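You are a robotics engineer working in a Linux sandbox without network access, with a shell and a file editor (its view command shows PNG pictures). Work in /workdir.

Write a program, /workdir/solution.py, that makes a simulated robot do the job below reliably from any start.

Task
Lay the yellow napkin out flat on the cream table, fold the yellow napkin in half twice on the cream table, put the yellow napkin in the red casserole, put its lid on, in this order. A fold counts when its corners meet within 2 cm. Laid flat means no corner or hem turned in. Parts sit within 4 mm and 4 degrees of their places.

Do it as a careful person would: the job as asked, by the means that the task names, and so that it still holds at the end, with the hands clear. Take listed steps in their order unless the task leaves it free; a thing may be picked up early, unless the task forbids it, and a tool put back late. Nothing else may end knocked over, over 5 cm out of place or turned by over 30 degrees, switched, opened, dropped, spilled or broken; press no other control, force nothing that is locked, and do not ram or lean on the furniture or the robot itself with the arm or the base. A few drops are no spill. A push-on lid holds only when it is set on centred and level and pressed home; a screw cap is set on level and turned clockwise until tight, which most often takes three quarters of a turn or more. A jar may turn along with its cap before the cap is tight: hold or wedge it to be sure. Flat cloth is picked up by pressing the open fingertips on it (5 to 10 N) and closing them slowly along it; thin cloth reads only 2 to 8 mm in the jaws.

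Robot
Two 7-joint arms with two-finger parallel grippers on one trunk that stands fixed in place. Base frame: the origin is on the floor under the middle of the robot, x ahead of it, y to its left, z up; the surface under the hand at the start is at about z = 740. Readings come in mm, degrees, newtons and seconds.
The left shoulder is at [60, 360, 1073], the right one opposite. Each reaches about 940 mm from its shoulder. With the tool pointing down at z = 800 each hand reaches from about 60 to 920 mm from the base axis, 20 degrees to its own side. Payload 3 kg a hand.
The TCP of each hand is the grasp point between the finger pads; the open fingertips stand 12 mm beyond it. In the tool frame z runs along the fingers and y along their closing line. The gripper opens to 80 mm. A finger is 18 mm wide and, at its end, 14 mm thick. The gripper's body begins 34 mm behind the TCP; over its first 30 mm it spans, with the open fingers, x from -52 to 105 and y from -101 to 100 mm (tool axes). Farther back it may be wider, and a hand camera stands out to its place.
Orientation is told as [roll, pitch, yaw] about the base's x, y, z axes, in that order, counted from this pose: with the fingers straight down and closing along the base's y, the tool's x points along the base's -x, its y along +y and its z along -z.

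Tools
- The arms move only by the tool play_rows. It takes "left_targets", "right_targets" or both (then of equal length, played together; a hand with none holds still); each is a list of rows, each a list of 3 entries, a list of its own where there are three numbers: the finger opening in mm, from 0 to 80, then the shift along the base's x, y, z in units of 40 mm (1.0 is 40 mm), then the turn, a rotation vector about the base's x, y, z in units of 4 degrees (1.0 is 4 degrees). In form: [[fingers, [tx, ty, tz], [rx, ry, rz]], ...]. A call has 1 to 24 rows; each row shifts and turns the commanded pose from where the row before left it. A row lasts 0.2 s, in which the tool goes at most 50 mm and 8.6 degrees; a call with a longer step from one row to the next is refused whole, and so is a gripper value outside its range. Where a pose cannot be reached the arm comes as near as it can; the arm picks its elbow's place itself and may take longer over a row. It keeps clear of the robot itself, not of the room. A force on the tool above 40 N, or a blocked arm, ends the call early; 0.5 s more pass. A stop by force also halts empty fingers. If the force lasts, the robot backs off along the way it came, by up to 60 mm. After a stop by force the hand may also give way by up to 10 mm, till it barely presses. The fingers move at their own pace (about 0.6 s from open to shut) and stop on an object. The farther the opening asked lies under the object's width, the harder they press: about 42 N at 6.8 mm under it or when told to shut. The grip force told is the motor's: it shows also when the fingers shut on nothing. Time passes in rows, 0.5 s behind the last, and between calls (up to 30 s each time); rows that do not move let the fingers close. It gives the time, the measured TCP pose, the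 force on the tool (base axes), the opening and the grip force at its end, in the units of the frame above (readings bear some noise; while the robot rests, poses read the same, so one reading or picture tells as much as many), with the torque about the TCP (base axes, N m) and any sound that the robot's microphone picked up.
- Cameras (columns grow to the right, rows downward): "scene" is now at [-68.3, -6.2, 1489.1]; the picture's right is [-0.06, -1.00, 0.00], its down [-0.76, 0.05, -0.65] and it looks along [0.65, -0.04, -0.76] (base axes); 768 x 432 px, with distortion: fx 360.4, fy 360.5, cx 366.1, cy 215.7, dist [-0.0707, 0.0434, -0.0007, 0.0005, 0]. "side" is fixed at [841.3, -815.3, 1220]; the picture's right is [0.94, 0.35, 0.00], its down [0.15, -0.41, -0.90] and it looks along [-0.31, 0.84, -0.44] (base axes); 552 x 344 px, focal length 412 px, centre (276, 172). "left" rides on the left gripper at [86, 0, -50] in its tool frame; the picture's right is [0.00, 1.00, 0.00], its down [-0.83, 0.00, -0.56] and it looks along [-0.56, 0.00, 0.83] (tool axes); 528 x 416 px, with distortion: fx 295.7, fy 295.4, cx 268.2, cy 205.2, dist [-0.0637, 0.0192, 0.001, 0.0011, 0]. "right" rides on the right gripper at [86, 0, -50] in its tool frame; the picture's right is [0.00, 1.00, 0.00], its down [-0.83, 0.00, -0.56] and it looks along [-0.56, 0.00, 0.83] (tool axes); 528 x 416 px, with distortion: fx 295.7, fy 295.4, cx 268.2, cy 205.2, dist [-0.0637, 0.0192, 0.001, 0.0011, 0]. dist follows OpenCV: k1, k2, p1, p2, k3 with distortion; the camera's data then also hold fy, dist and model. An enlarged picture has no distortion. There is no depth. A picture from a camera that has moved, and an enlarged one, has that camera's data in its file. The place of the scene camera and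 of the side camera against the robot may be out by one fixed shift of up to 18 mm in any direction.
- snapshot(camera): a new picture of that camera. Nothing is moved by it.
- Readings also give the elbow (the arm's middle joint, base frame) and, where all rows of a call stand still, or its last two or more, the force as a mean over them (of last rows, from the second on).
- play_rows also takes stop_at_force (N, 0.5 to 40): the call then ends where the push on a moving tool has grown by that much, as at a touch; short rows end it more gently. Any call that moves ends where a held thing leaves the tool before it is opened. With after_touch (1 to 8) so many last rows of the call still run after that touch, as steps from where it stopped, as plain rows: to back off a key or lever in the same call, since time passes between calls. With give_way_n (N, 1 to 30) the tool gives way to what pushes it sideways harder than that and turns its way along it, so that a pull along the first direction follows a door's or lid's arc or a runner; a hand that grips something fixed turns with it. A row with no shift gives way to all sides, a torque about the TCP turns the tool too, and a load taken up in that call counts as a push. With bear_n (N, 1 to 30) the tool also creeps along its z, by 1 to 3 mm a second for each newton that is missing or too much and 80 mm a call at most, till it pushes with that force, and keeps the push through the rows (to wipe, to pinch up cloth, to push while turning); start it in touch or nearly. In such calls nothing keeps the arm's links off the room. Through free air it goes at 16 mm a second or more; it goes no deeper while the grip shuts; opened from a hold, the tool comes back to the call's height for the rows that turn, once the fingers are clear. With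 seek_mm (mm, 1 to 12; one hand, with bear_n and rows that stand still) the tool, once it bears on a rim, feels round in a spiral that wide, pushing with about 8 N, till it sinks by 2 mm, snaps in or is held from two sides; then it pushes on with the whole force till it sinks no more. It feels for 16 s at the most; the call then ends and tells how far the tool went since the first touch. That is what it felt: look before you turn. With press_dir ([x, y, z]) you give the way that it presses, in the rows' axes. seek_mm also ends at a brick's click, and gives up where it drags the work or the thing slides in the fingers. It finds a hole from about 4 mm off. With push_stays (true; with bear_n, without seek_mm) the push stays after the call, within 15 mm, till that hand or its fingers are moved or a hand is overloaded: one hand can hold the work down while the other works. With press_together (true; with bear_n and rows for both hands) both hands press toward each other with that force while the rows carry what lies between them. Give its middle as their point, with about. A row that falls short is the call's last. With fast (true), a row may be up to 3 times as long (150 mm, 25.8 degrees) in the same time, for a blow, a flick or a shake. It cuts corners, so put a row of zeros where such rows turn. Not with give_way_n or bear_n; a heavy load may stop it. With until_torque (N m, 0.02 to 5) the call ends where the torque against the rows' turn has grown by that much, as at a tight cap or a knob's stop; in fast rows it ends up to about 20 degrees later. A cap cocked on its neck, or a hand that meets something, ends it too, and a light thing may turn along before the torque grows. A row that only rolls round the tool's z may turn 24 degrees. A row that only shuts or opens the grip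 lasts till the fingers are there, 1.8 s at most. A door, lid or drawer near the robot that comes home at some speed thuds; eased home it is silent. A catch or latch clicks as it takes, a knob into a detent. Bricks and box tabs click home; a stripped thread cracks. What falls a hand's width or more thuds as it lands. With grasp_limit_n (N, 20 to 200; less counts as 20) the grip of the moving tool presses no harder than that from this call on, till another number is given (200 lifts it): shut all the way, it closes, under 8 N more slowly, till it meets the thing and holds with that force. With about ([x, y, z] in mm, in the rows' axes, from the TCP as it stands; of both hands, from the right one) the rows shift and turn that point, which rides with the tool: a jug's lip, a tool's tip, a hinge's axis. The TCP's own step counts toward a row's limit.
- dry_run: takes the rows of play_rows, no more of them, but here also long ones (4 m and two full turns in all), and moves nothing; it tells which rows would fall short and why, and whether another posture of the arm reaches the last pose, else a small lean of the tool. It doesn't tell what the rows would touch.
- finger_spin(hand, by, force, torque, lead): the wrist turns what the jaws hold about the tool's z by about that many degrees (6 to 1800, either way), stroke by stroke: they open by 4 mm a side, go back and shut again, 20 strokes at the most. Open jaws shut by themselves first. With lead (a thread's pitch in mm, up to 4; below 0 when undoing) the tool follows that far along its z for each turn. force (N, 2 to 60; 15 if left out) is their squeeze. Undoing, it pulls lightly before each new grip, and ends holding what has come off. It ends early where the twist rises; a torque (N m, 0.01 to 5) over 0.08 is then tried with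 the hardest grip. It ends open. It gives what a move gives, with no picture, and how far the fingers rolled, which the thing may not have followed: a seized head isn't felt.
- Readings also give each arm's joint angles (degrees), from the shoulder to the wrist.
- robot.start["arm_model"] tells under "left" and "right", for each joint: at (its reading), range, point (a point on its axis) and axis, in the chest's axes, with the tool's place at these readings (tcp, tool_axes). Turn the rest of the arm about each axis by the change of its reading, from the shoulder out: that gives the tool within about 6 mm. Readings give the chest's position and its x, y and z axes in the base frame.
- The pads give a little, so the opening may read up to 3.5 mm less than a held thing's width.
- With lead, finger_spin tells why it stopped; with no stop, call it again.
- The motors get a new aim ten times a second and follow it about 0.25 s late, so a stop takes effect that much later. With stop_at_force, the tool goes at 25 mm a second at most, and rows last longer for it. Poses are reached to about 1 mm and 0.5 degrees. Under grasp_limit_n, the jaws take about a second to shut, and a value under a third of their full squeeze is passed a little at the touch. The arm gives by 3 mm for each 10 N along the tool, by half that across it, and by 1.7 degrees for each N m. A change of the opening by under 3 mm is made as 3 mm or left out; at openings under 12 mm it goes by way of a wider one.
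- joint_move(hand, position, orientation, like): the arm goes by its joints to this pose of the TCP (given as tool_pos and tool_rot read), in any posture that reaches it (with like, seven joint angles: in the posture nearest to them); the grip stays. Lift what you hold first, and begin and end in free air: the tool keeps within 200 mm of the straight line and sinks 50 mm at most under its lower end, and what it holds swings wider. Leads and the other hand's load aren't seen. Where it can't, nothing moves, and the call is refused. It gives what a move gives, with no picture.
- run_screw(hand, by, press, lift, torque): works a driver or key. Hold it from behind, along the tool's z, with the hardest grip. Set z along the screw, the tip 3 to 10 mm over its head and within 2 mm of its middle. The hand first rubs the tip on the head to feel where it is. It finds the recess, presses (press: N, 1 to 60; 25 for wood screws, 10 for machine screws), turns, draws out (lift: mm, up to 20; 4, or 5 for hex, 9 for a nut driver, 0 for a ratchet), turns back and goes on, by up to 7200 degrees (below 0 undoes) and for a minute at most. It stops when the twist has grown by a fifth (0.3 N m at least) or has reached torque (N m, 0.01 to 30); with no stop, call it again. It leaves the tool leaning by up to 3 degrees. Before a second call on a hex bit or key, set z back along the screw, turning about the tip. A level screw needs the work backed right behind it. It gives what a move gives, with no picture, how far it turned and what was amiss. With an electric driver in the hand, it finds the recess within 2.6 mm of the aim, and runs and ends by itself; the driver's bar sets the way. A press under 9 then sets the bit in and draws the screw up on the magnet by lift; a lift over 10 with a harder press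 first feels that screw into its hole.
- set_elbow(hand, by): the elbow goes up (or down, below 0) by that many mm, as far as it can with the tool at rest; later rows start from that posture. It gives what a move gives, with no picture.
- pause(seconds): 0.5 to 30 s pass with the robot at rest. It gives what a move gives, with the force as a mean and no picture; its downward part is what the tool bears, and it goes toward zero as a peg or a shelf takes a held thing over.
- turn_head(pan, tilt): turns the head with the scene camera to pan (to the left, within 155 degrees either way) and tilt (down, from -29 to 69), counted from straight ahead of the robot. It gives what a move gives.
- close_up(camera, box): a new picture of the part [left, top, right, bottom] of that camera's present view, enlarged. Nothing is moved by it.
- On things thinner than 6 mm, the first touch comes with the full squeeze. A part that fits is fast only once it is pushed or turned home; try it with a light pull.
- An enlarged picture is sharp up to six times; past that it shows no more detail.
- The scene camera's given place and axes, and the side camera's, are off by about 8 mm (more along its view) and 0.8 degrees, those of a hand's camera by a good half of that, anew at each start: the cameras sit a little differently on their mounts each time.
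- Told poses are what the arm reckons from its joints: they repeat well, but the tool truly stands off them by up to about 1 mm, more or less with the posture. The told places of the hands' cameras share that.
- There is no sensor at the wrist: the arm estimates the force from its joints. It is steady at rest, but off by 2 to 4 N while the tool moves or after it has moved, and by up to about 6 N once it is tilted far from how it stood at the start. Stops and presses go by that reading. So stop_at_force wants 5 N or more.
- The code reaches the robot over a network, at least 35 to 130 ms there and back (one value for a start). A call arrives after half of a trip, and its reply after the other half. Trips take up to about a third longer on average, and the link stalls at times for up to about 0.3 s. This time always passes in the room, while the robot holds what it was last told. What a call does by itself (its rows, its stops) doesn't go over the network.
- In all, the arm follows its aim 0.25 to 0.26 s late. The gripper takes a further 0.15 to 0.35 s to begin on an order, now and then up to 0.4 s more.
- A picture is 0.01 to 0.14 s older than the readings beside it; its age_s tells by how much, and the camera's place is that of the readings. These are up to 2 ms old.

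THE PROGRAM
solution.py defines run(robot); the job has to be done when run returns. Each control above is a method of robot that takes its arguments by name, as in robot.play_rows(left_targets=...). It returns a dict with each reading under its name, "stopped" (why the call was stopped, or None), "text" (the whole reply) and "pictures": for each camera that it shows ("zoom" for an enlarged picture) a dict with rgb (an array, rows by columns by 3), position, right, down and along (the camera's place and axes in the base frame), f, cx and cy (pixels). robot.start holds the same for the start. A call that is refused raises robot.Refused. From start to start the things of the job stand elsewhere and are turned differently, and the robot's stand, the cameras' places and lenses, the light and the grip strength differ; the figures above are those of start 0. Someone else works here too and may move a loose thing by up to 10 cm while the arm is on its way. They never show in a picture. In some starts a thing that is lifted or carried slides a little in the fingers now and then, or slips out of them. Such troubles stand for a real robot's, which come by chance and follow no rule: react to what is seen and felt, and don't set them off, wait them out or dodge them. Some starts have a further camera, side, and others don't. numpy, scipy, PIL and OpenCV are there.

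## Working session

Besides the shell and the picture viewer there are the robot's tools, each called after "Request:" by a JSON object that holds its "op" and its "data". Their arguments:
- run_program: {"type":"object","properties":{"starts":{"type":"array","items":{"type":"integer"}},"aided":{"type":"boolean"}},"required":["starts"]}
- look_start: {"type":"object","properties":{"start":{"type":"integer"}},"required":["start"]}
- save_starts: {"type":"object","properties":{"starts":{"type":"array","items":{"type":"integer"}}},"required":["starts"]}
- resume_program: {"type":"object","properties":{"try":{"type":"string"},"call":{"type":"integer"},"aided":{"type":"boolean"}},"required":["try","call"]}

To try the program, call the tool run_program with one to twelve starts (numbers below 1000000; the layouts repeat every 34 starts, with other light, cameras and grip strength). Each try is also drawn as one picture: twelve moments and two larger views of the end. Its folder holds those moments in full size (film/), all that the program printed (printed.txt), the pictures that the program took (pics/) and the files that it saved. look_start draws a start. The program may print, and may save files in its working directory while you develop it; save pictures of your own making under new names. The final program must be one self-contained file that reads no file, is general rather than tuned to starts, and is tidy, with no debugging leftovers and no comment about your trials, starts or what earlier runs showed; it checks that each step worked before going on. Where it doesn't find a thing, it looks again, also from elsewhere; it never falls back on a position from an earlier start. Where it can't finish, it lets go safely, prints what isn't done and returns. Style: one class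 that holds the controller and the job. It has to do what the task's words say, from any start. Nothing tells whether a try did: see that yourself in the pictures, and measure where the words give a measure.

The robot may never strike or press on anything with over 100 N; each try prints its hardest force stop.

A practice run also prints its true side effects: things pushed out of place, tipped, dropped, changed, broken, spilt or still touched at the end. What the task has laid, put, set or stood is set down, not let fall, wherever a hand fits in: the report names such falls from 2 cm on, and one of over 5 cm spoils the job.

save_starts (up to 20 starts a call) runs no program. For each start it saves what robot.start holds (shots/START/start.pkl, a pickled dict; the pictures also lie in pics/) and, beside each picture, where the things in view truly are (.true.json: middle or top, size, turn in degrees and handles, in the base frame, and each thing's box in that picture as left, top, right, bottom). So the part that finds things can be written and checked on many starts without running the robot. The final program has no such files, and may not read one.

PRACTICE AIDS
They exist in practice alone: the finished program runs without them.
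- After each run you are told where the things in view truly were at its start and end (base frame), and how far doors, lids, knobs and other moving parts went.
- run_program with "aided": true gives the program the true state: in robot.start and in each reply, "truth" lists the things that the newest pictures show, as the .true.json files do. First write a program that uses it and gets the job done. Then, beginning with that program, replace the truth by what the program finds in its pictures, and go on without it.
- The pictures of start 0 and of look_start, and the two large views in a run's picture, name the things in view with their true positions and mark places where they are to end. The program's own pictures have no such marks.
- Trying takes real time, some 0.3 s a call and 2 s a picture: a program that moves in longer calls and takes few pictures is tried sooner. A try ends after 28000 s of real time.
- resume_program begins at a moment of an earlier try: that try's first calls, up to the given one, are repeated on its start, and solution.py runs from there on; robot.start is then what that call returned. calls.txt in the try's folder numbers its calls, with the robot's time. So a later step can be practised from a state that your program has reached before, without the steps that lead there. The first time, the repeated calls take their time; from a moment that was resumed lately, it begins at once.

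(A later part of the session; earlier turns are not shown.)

Request:
{"op": "run_program", "data": {"starts": [101,102,103,104,105,106], "aided": true}}

```text
start 101: the program ran to its end; ended at 127 s after 63 calls; force stops 0; side effects: chapati cloth is still touched; picture: runs/072_start101/film.png
truly, at the start (base frame, mm): yellow napkin middle [668.0, -290.0, 746.0], its own corners [[597.0, -300.0, 741.0], [506.0, -407.0, 742.0], [671.0, -223.0, 749.0], [853.0, -204.0, 746.0]], 53% lying open; cream table top [647.0, 345.0, 740.0], turned -90.0 degrees; hot box top [415.0, -20.0, 748.0], turned -90.0 degrees; red casserole lid middle [738.0, 7.0, 763.0], turned -97.0 degrees; red casserole middle [415.0, -20.0, 775.0], turned -90.0 degrees
truly, at the end (base frame, mm): yellow napkin middle [448.0, 275.0, 869.0], its own corners [[448.0, 287.0, 809.0], [464.0, 278.0, 1025.0], [468.0, 365.0, 805.0], [431.0, 295.0, 741.0]], 16% lying open; cream table top [647.0, 345.0, 740.0], turned -90.0 degrees; hot box top [415.0, -20.0, 748.0], turned -90.0 degrees; red casserole lid middle [738.0, 7.0, 763.0], turned -97.0 degrees; red casserole middle [415.0, -20.0, 775.0], turned -90.0 degrees

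start 102: the program ran to its end; ended at 114 s after 63 calls; force stops 0; side effects: chapati cloth is still touched; picture: runs/072_start102/film.png
truly, at the start (base frame, mm): yellow napkin middle [601.0, -295.0, 746.0], its own corners [[530.0, -298.0, 741.0], [427.0, -397.0, 742.0], [607.0, -229.0, 748.0], [794.0, -228.0, 749.0]], 53% lying open; cream table top [647.0, 345.0, 740.0], turned -90.0 degrees; hot box top [415.0, -20.0, 748.0], turned -90.0 degrees; red casserole lid middle [736.0, 67.0, 763.0], turned 24.0 degrees; red casserole middle [415.0, -20.0, 775.0], turned -90.0 degrees
truly, at the end (base frame, mm): yellow napkin middle [351.0, 434.0, 745.0], its own corners [[351.0, 469.0, 741.0], [344.0, 261.0, 746.0], [524.0, 442.0, 741.0], [315.0, 636.0, 741.0]], 76% lying open; cream table top [647.0, 345.0, 740.0], turned -90.0 degrees; hot box top [415.0, -20.0, 748.0], turned -90.0 degrees; red casserole lid middle [736.0, 67.0, 763.0], turned 24.0 degrees; red casserole middle [415.0, -20.0, 775.0], turned -90.0 degrees

start 103: the program ran to its end; ended at 307 s after 160 calls; force stops 0; side effects: chapati cloth is still touched; picture: runs/072_start103/film.png
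truly, at the start (base frame, mm): yellow napkin middle [671.0, -247.0, 746.0], its own corners [[598.0, -236.0, 741.0], [480.0, -309.0, 743.0], [695.0, -187.0, 748.0], [873.0, -221.0, 750.0]], 53% lying open; cream table top [697.0, 395.0, 740.0], turned -90.0 degrees; hot box top [465.0, 30.0, 748.0], turned -90.0 degrees; red casserole lid middle [775.0, 61.0, 763.0], turned 111.0 degrees; red casserole middle [465.0, 30.0, 775.0], turned -90.0 degrees
truly, at the end (base frame, mm): yellow napkin middle [509.0, -61.0, 1129.0], its own corners [[534.0, -80.0, 1091.0], [526.0, -60.0, 1294.0], [542.0, -119.0, 1057.0], [460.0, -36.0, 935.0]], 18% lying open; cream table top [697.0, 395.0, 740.0], turned -90.0 degrees; hot box top [465.0, 30.0, 748.0], turned -90.0 degrees; red casserole lid middle [775.0, 61.0, 763.0], turned 111.0 degrees; red casserole middle [465.0, 30.0, 775.0], turned -90.0 degrees

start 104: the program ran to its end; ended at 413 s after 195 calls; force stops 0; side effects: none; picture: runs/072_start104/film.png
truly, at the start (base frame, mm): yellow napkin middle [682.0, -289.0, 746.0], its own corners [[609.0, -296.0, 741.0], [518.0, -405.0, 743.0], [688.0, -223.0, 748.0], [869.0, -205.0, 749.0]], 54% lying open; cream table top [647.0, 345.0, 740.0], turned -90.0 degrees; hot box top [415.0, -20.0, 748.0], turned -90.0 degrees; red casserole lid middle [730.0, 27.0, 763.0], turned 17.0 degrees; red casserole middle [415.0, -20.0, 775.0], turned -90.0 degrees
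truly, at the end (base frame, mm): yellow napkin middle [441.0, 410.0, 741.0], its own corners [[293.0, 279.0, 741.0], [298.0, 560.0, 741.0], [593.0, 540.0, 741.0], [574.0, 258.0, 741.0]], 97% lying open; cream table top [647.0, 345.0, 740.0], turned -90.0 degrees; red casserole lid middle [730.0, 27.0, 763.0], turned 17.0 degrees; red casserole middle [415.0, -20.0, 775.0], turned -90.0 degrees

start 105: the program ran to its end; ended at 162 s after 89 calls; force stops 0; side effects: none; picture: runs/072_start105/film.png
truly, at the start (base frame, mm): yellow napkin middle [592.0, -320.0, 746.0], its own corners [[512.0, -321.0, 741.0], [416.0, -415.0, 743.0], [607.0, -257.0, 753.0], [785.0, -259.0, 754.0]], 53% lying open; cream table top [647.0, 295.0, 740.0], turned -90.0 degrees; hot box top [415.0, -70.0, 748.0], turned -90.0 degrees; red casserole lid middle [771.0, -48.0, 763.0], turned 113.0 degrees; red casserole middle [415.0, -70.0, 775.0], turned -90.0 degrees
truly, at the end (base frame, mm): yellow napkin middle [437.0, 400.0, 741.0], its own corners [[286.0, 281.0, 741.0], [562.0, 235.0, 741.0], [595.0, 526.0, 741.0], [302.0, 558.0, 741.0]], 97% lying open; cream table top [647.0, 295.0, 740.0], turned -90.0 degrees; hot box top [415.0, -70.0, 748.0], turned -90.0 degrees; red casserole lid middle [771.0, -48.0, 763.0], turned 113.0 degrees; red casserole middle [415.0, -70.0, 775.0], turned -90.0 degrees

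start 106: the program ran to its end; ended at 87 s after 54 calls; force stops 0; side effects: chapati cloth is still touched; picture: runs/072_start106/film.png
truly, at the start (base frame, mm): yellow napkin middle [685.0, -290.0, 745.0], its own corners [[603.0, -281.0, 741.0], [506.0, -381.0, 743.0], [699.0, -228.0, 743.0], [880.0, -236.0, 755.0]], 53% lying open; cream table top [647.0, 345.0, 740.0], turned -90.0 degrees; hot box top [415.0, -20.0, 748.0], turned -90.0 degrees; red casserole lid middle [742.0, 46.0, 763.0], turned -30.0 degrees; red casserole middle [415.0, -20.0, 775.0], turned -90.0 degrees
truly, at the end (base frame, mm): yellow napkin middle [528.0, -62.0, 1125.0], its own corners [[488.0, -106.0, 1063.0], [535.0, -68.0, 1284.0], [587.0, -3.0, 1073.0], [531.0, -57.0, 931.0]], 15% lying open; cream table top [647.0, 345.0, 740.0], turned -90.0 degrees; hot box top [415.0, -20.0, 748.0], turned -90.0 degrees; red casserole lid middle [742.0, 46.0, 763.0], turned -30.0 degrees; red casserole middle [415.0, -20.0, 775.0], turned -90.0 degrees
```

```bash
cd /workdir; for d in runs/072_*; do echo == $d; grep -E "^(EDGE|RESULT|FAIL|SHORT|STOP|lay_down)|pinch.*\['" $d/log.txt | cut -c1-150; done; grep -E "^(take_h|spread)" runs/072_start101/log.txt | sed 's/gaps.* q / /'
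```

```text
== runs/072_start101
EDGE -3.6999999999999886 249.8 [-0.5, 0.3, 0.5]
pinch 54 106 ['left'] gaps 0.8 2.0 L [499.9 443.  766.3] R [334.5 275.3 763.6]
FAIL pull_taut 63 127 RuntimeError('the left hand does not hold the napkin')
== runs/072_start102
EDGE -3.1999999999999886 249.3 [0.2, 0.1, 0.3]
STOP 63 114 stopped in row 1 (left hand): the held thing left the tool; the commanded pose is now the measured one
FAIL pinch 63 114 RuntimeError('stopped in row 1 (left hand): the held thing left the tool; the commanded pose is now the measured one')
== runs/072_start103
EDGE -3.6999999999999886 299.8 [-0.8, -0.9, -1.4]
pinch 54 98 ['left'] gaps 0.0 2.0 L [545.9 462.3 764.6] R [384.8 274.6 763.4]
RESULT 0 True 16 open 0.99 top 751 pair [0.94, 0.81, 0.89, 0.95]
pinch 82 158 ['right'] gaps 80.0 0.0 L [ 449.6  499.4 1060.7] R [574.5 271.4 762.1]
pinch 107 220 ['left'] gaps 0.0 2.2 L [543.4 462.6 765.2] R [384.6 273.6 764. ]
RESULT 1 True 21 open 0.98 top 747 pair [0.93, 0.85, 0.73, 0.95]
pinch 135 278 ['right'] gaps 80.0 0.0 L [ 450.1  499.4 1061. ] R [574.3 277.8 763.7]
FAIL take_hanging_tip 160 307 RuntimeError("the hanging napkin's tip could not be taken")
== runs/072_start104
EDGE -2.6999999999999886 249.8 [-0.4, 0.4, 0.1]
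pinch 54 108 ['left'] gaps 0.0 1.8 L [502.2 453.3 764.4] R [333.2 275.7 764.8]
RESULT 1 False 16 open 0.96 top 756 pair [0.92, 0.16, 0.93, 0.95]
pinch 82 171 ['right'] gaps 79.8 0.3 L [ 450.1  499.6 1059.6] R [322.  306.7 762.8]
RESULT 0 False 21 open 0.95 top 759 pair [0.93, -0.48, -1.08, 0.89, 0.82]
pinch 165 354 ['left'] gaps 0.7 2.4 L [486.7 462.2 765.2] R [332.6 274.6 763.5]
RESULT 1 True 29 open 1.0 top 747 pair  [0.93, 0.81, 0.89, 0.77]
STOP 195 413 stopped in row 1 (right hand): the held thing left the tool; the commanded pose is now the measured one
FAIL pinch 195 413 RuntimeError('stopped in row 1 (right hand): the held thing left the tool; the commanded pose is now the measured one')
== runs/072_start105
EDGE -3.9000000000000057 250.1 [-1.0, 0.0, 0.6]
pinch 54 97 ['left'] gaps 0.0 1.6 L [497.2 460.3 766.6] R [334.3 274.5 763.6]
RESULT 0 True 16 open 0.99 top 747 pair [0.94, 0.92, 0.95, 0.91]
pinch 83 152 ['right'] gaps 80.0 0.0 L [ 449.7  500.  1059.5] R [314.3 305.1 763.4]
STOP 89 162 stopped in row 1 (right hand): the held thing left the tool; the commanded pose is now the measured one
FAIL pinch 89 162 RuntimeError('stopped in row 1 (right hand): the held thing left the tool; the commanded pose is now the measured one')
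== runs/072_start106
EDGE -2.8000000000000114 251.2 [-2.3, -0.2, -1.0]
FAIL take_hanging_tip 54 86 RuntimeError("the hanging napkin's tip could not be taken")
take_hanging_tip 44 75 376.0585375709072  [42, 23, -10, 122, 113, 67, -146] [23, 2, 10, 81, 0, 97, 33]
```

```bash
cd /workdir; ls; cat tools/build.sh; cat src/a_head.py
```

```text
exp
pics
runs
shots
solution.py
src
start0
tools
view
#!/bin/bash
cd /workdir
if [ "$1" = final ]; then cat src/a_head.py src/b_job.py > solution.py; else (cat src/a_head.py src/b_job.py src/dev.py; echo "$1") > solution.py; fi
python3 -c "import ast;ast.parse(open('solution.py').read())"
"""Lay the napkin flat, fold it twice, put it in the casserole and put the lid on."""
import cv2
import numpy as np
from scipy.ndimage import binary_fill_holes, gaussian_filter1d, maximum_filter1d
from scipy.optimize import least_squares
from scipy.spatial.transform import Rotation

# The things, in mm.
TABLE_Z = 740.0
CLOTH_Z = TABLE_Z + 2
NAPKIN = 290.0
FIRST_STRIPE = 27.0
REAL = 0.6
RIM_Z = TABLE_Z + 70
RIM_HALF = 108.0
LID_HALF = 111.0
LID_PLATE = 15.0
LID_GRIP = 32.0
LID_SINK = 9.0
KNOB = 38.0

# The robot, in mm.
HANDS = ("left", "right")
SHOULDER = {"left": np.array([60.0, 360.0, 1073.0]), "right": np.array([60.0, -360.0, 1073.0])}
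PARK = {"left": np.array([450.0, 500.0, 1060.0]), "right": np.array([430.0, -480.0, 1060.0])}
CAMERA_OFFSET = np.array([-86.0, 0.0, 50.0])
CLEAR_VIEW_LEAN = 26.0
FINGERTIP = 12.0
UP = np.array([0.0, 0.0, 1.0])


# ---------------------------------------------------------------- geometry

def at(point, z):
    return np.array([point[0], point[1], z], float)


def heading(degrees):
    return np.array([np.cos(np.radians(degrees)), np.sin(np.radians(degrees)), 0.0])


def bearing(vector):
    return float(np.degrees(np.arctan2(vector[1], vector[0])))


def span(a, b):
    """Distance between two points as seen from above."""
    return float(np.hypot(a[0] - b[0], a[1] - b[1]))


def wrap(degrees, period=360.0, middle=0.0):
    return (degrees - middle + period / 2) % period - period / 2 + middle


def turned(yaw=0.0, tilt=0.0):
    """Fingers down and turned by yaw; a positive tilt then leans the wrist forward."""
    return Rotation.from_euler("zy", [yaw, tilt], degrees=True)


def fingers(rotation):
    return rotation.apply(-UP)


def stretch(hand, point, rotation):
    """Distance from the shoulder to the wrist joint, at most 720 mm."""
    axis = fingers(rotation)
    arm = SHOULDER[hand] - (np.asarray(point, float) - 207 * axis)
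    along = arm @ axis
    return float(np.hypot(np.linalg.norm(arm - along * axis) - 88, along))


def within_reach(hand, point, rotation):
    """The rotation, with the wrist leaned toward the shoulder as far as the reach calls for."""
    axis = heading(bearing(np.asarray(point, float) - SHOULDER[hand]) - 90)
    for lean in range(46):
        leaned = Rotation.from_rotvec(lean * axis, degrees=True) * rotation
        if stretch(hand, point, leaned) < 700:
            break
    return leaned


# ---------------------------------------------------------------- pictures

def remounted(view, mount):
    """The view with its camera shifted (mm) and turned (degrees) in its own axes."""
    axes = np.array([view["right"], view["down"], view["along"]], float)
    turn = Rotation.from_rotvec(mount[3:], degrees=True).as_matrix()
    return dict(view, eye=np.array(view["position"], float) + mount[:3] @ axes, axes=turn.T @ axes)


def lens(view):
    matrix = np.array([[view["f"], 0, view["cx"]], [0, view.get("fy", view["f"]), view["cy"]], [0, 0, 1]], float)
    return matrix, np.array(view.get("dist", np.zeros(5)), float)


def project(view, points):
    matrix, (k1, k2, p1, p2, k3) = lens(view)
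    local = (np.asarray(points, float) - view["eye"]) @ view["axes"].T
    x, y = (np.clip(local[..., i] / np.maximum(local[..., 2], 1e-3), -3, 3) for i in (0, 1))
    r2 = x * x + y * y
    radial = 1 + r2 * (k1 + r2 * (k2 + r2 * k3))
    x, y = x * radial + 2 * p1 * x * y + p2 * (r2 + 2 * x * x), y * radial + p1 * (r2 + 2 * y * y) + 2 * p2 * x * y
    return np.stack([x, y, np.ones_like(x)], axis=-1) @ matrix[:2].T


def rays(view, pixels):
    flat = cv2.undistortPoints(np.asarray(pixels, float).reshape(-1, 1, 2), *lens(view))[:, 0]
    return np.c_[flat, np.ones(len(flat))] @ view["axes"]


def on_plane(view, pixels, z):
    """Where the pixels' rays meet the level plane at height z."""
    ray = rays(view, pixels)
    return view["eye"] + ray * (z - view["eye"][2]) / np.minimum(ray[:, 2:], -1e-3)


def sample(view, channel, points):
    """The channel's values at a grid of points in space; NaN outside the picture."""
    pixels = project(view, points).astype(np.float32)
    return cv2.remap(view[channel], pixels[..., 0], pixels[..., 1], cv2.INTER_LINEAR,
                     borderMode=cv2.BORDER_CONSTANT, borderValue=np.nan)


def with_colours(picture):
    """The picture with its brightness and its shares of yellow and red, which shadows hardly change."""
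    red, green, blue = cv2.split(cv2.GaussianBlur(picture["rgb"].astype(np.float32), (0, 0), 0.7))
    light = red + green + blue + 20
    return dict(picture, light=light, yellow=(green - blue) / light, red=(red - 2 * green + blue) / light)


def blobs(mask, least):
    """The mask's connected parts of at least that many pixels, the largest first."""
    count, labels, stats, _ = cv2.connectedComponentsWithStats(mask.astype(np.uint8))
    order = sorted(range(1, count), key=lambda i: -stats[i, cv2.CC_STAT_AREA])
    return [labels == i for i in order if stats[i, cv2.CC_STAT_AREA] >= least]


def border(mask):
    contours, _ = cv2.findContours(mask.astype(np.uint8), cv2.RETR_EXTERNAL, cv2.CHAIN_APPROX_NONE)
    return max(contours, key=len)[:, 0].astype(float)


def box_around(points):
    """Middle, the two side lengths and the first side's bearing of the smallest level box."""
    middle, sides, angle = cv2.minAreaRect(np.ascontiguousarray(points[:, :2], np.float32))
    return at(middle, points[:, 2].mean()), np.array(sides), angle


def level_grid(xs, ys, z):
    return np.stack(np.broadcast_arrays(xs[:, None], ys[None, :], z), axis=-1)


def square_sides(middle, yaw, half, along, across):
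    """Points along the four sides of a level square, each with a row of points across its side."""
    grid = [middle + along[:, None, None] * heading(yaw + 90 * k + 90)
            + (half + across)[None, :, None] * heading(yaw + 90 * k) for k in range(4)]
    return np.concatenate(grid)


def off_square(points, middle, yaw, half):
    """How far outside the level square's nearest side each point lies."""
    local = (points - middle) @ np.array([heading(yaw), heading(yaw + 90)]).T
    return np.abs(local).max(axis=-1) - half


# ---------------------------------------------------------------- casserole, lid and table

def seek_square(view, z, hollow):
    """Middle and yaw of a red square at height z, a rim if hollow and else a plate; None if there is none."""
    grid = level_grid(np.arange(100, 1150, 4.0), np.arange(-900, 1300, 4.0), z)
    red = np.clip(np.nan_to_num(sample(view, "red", grid)) / 0.25, 0, 1)
    window = level_grid(*[np.arange(-192, 193, 4.0)] * 2, 0)
    best = (0.3 if hollow else 0.55, None)
    for yaw in range(-42, 48, 6):
        out = off_square(window, np.zeros(3), yaw, RIM_HALF)
        plus, minus = (abs(out) < 5, out < -15) if hollow else ((out > -40) & (out < -4), (out > 10) & (out < 25))
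        score = cv2.filter2D(red, -1, plus / plus.sum() - minus / minus.sum(), borderType=cv2.BORDER_CONSTANT)
        if score.max() > best[0]:
            best = (score.max(), (grid.reshape(-1, 3)[score.argmax()], float(yaw)))
    return best[1]


def rim_pixels(view, middle, yaw, reach):
    """Pixels on the middle line of the casserole's narrow red rim, sought near the given square."""
    across = np.arange(-reach, reach + 0.1, 0.5)
    grid = square_sides(middle, yaw, RIM_HALF, np.arange(-84.0, 85.0, 3.0), across)
    profile = np.nan_to_num(sample(view, "red", grid), nan=1.0)
    peak = profile.max(axis=1, keepdims=True)
    band = np.maximum(profile - 0.5 * peak, 0)
    good = (peak[:, 0] > 0.12) & (band[:, [0, -1]].max(axis=1) == 0) & ((band > 0).sum(axis=1) < 18)
    if good.sum() < 60:
        return None
    weight = band[good] / band[good].sum(axis=1, keepdims=True)
    return project(view, (grid[good] * weight[..., None]).sum(axis=1))


def fit_rim(sightings, middle, yaw, free_mount):
    """The rim's middle and yaw that fit the (view, pixels) pairs, the camera's mount and the misfit."""
    def misfit(guess):
        mount = guess[3:] if free_mount else None
        errors = [off_square(on_plane(remounted(view, mount) if free_mount else view, pixels, RIM_Z),
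                             at(guess, RIM_Z), guess[2], RIM_HALF) for view, pixels in sightings]
        return np.concatenate(errors + [guess[3:6] / 4.0, guess[6:] / 0.4])

    start = np.r_[middle[:2], yaw, np.zeros(6 if free_mount else 0)]
    fit = least_squares(misfit, least_squares(misfit, start).x, loss="soft_l1", f_scale=0.5)
    return at(fit.x, RIM_Z), fit.x[2], fit.x[3:], float(np.percentile(np.abs(fit.fun), 80))


def lid_edge_pixels(view, middle, turn, reach):
    """Pixels on the lid's outline, sought near the square with that middle and rotation."""
    across = np.arange(-reach, reach + 0.1, 0.5)
    flat = square_sides(np.zeros(3), 0, LID_HALF, np.arange(-88.0, 89.0, 3.0), across)
    grid = middle + flat @ turn.as_matrix().T
    profile = sample(view, "red", grid)
    inner, outer = profile[:, :6].mean(axis=1), profile[:, -6:].mean(axis=1)
    good = np.nan_to_num(inner - outer) > 0.08
    good &= np.nan_to_num(outer, nan=1.0) < 0.06
    if good.sum() < 70:
        return None
    share = (profile[good] > ((inner + outer)[good] / 2)[:, None]).mean(axis=1)
    return project(view, grid[good, 0] + (grid[good, -1] - grid[good, 0]) * share[:, None])


def fit_lid(view, middle, yaw):
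    """The middle of the lid's plate and its rotation, or None where the outline does not fit."""
    def pose(guess):
        return guess[:3], Rotation.from_rotvec(np.r_[guess[4:], 0], degrees=True) * turned(guess[3])

    def misfit(guess, ray):
        place, turn = pose(guess)
        normal = turn.apply(UP)
        hits = view["eye"] + ray * ((place - view["eye"]) @ normal / (ray @ normal))[:, None]
        return np.r_[off_square(turn.inv().apply(hits - place), np.zeros(3), 0, LID_HALF), guess[4:] / 3]

    guess = np.r_[middle, yaw, 0, 0]
    for reach in (30, 14, 7):
        pixels = lid_edge_pixels(view, *pose(guess), reach)
        if pixels is None:
            return None
        fit = least_squares(misfit, guess, args=(rays(view, pixels),), loss="soft_l1", f_scale=0.7)
        guess = fit.x
    return pose(guess) if np.percentile(np.abs(fit.fun), 70) < 1.5 else None


def table_edge(view, y):
    """The x of the table's near edge around that y: the strongest long step from dark to bright."""
    xs = np.arange(100, 600, 0.5)
    light = sample(view, "light", level_grid(xs, np.arange(y - 160, y + 160, 4.0), TABLE_Z))
    step = np.median(np.nan_to_num(gaussian_filter1d(light, 3, axis=0, order=1)), axis=1)
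    return float(xs[step.argmax()]) if step.max() > 0.012 * np.nanpercentile(light, 90) else None


# ---------------------------------------------------------------- the napkin

def napkin_mask(view, zoom=1):
    """The largest yellow patch, with its stripes and sheen filled in; None if there is none."""
    yellow = cv2.resize(view["yellow"], None, fx=zoom, fy=zoom, interpolation=cv2.INTER_LINEAR)
    mask = yellow > np.clip(np.median(yellow[yellow < 0.17]) + 0.085, 0.15, 0.19)
    mask = cv2.morphologyEx(mask.astype(np.uint8), cv2.MORPH_CLOSE, np.ones((2 * zoom + 1,) * 2))
    for part in blobs(mask, 150 * zoom ** 2):
        if np.percentile(yellow[part], 80) > 0.2:
            return binary_fill_holes(part)
    return None


def napkin_outline(view, z=CLOTH_Z):
    """The napkin's outline, anticlockwise in steps of 1 mm, and whether the picture shows all of it."""
    mask = napkin_mask(view, 2)
    if mask is None:
        return None, False
    pixels = border(mask)
    whole = pixels.min() > 2 and (pixels.max(axis=0) < np.array(mask.shape[::-1]) - 3).all()
    points = gaussian_filter1d(on_plane(view, (pixels - 0.5) / 2, z), 1.5, axis=0, mode="wrap")
    if cv2.contourArea(points[:, :2].astype(np.float32), oriented=True) < 0:
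        points = points[::-1]
    closed = np.r_[points, points[:1]]
    run = np.r_[0, np.cumsum(np.linalg.norm(np.diff(closed, axis=0), axis=1))]
    return np.stack([np.interp(np.arange(run[-1]), run, column) for column in closed.T], axis=1), bool(whole)


def area(outline):
    return cv2.contourArea(outline[:, :2].astype(np.float32))


def line_through(points):
    """A point on the best line through the points, and its direction from the first toward the last."""
    middle = points.mean(axis=0)
    direction = np.linalg.svd(points - middle, full_matrices=False)[2][0]
    return middle, direction * np.sign(direction @ (points[-1] - points[0]))


def outline_corners(view, outline):
    """The outline's corners. The edge "onward" runs on anticlockwise and "back" runs back. "real" is
    high at one of the napkin's own corners lying flat, and low where a fold or a tuck makes the corner."""
    count = len(outline)
    ahead, behind = np.roll(outline, -25, axis=0) - outline, outline - np.roll(outline, 25, axis=0)
    bend = np.degrees(np.arctan2(np.cross(behind, ahead)[:, 2], (behind * ahead).sum(axis=1)))
    offsets = np.arange(5.0, 58.0)
    stripe = np.exp(-0.5 * ((offsets[4:-4] - FIRST_STRIPE) / 4) ** 2)
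    pattern = (stripe[:, None] + stripe[None, :]).astype(np.float32)
    corners = []
    for i in np.flatnonzero((bend > 45) & (bend == maximum_filter1d(bend, 41, mode="wrap"))):
        (first, onward), (second, back) = (line_through(outline[(i + way * np.arange(8, 48)) % count])
                                           for way in (1, -1))
        opening = np.degrees(np.arccos(onward @ back))
        if not 25 < opening < 150:
            continue
        point = first + onward * np.cross(second - first, back)[2] / np.cross(onward, back)[2]
        patch = sample(view, "red", point + offsets[:, None, None] * onward + offsets[None, :, None] * back)
        match = cv2.matchTemplate(np.nan_to_num(patch), pattern, cv2.TM_CCOEFF_NORMED).max()
        blunt = np.linalg.norm(outline - point, axis=1).min()
        real = match - max(0, abs(opening - 90) - 12) / 40 - max(0, blunt - 4) / 15
        corners.append({"point": point, "onward": onward, "back": back, "real": float(real)})
    return corners


def flat_corners(view, outline):
    """The four corners, anticlockwise from the near right one, if the napkin lies flat; else None."""
    corners = [corner for corner in outline_corners(view, outline) if corner["real"] > REAL]
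    if len(corners) != 4 or area(outline) < 0.93 * NAPKIN ** 2:
        return None
    points = np.array([corner["point"] for corner in corners])
    points = np.roll(points, -np.argmin(points[:, 0] + points[:, 1]), axis=0)
    sides = np.linalg.norm(points - np.roll(points, 1, axis=0), axis=1)
    skew = span(points[0], points[2]) - span(points[1], points[3])
    return points if np.abs(sides - NAPKIN).max() < 13 and abs(skew) < 30 else None


def box_corners(outline, yaw):
    """The corners of a roughly rectangular outline whose first side runs along about that yaw,
    anticlockwise, from the lines along its four sides; and the bearing of the first side."""
    middle, _, angle = box_around(outline)
    yaw = wrap(angle, 90, yaw)
    starts = [int(np.argmax((outline - middle) @ heading(yaw - 135 + 90 * k))) for k in range(4)]
    corners = []
    for i in starts:
        (first, onward), (second, back) = (line_through(outline[(i + way * np.arange(12, 70)) % len(outline)])
                                           for way in (1, -1))
        crossing = np.cross(onward, back)[2]
        point = first + onward * np.cross(second - first, back)[2] / crossing if crossing > 0.7 else outline[i]
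        corners.append(point)
    return np.array(corners), yaw


def hanging_tip(view):
    """The ray to the lowest point of the hanging napkin; None if it is not in the picture."""
    mask = napkin_mask(view)
    if mask is None:
        return None
    pixels = border(mask)
    ray = rays(view, pixels)
    ray /= np.linalg.norm(ray, axis=1, keepdims=True)
    lowest = np.argmin(ray[:, 2])
    inside = pixels[lowest].min() > 2 and (pixels[lowest] < np.array(mask.shape[::-1]) - 3).all()
    return ray[lowest] if inside else None


def meeting_point(eyes, directions):
    """The point nearest to all the rays, and how far it is from the farthest."""
    across = [np.eye(3) - np.outer(direction, direction) for direction in directions]
    point = np.linalg.solve(sum(across), sum(a @ eye for a, eye in zip(across, eyes)))
    return point, max(np.linalg.norm(a @ (point - eye)) for a, eye in zip(across, eyes))
```

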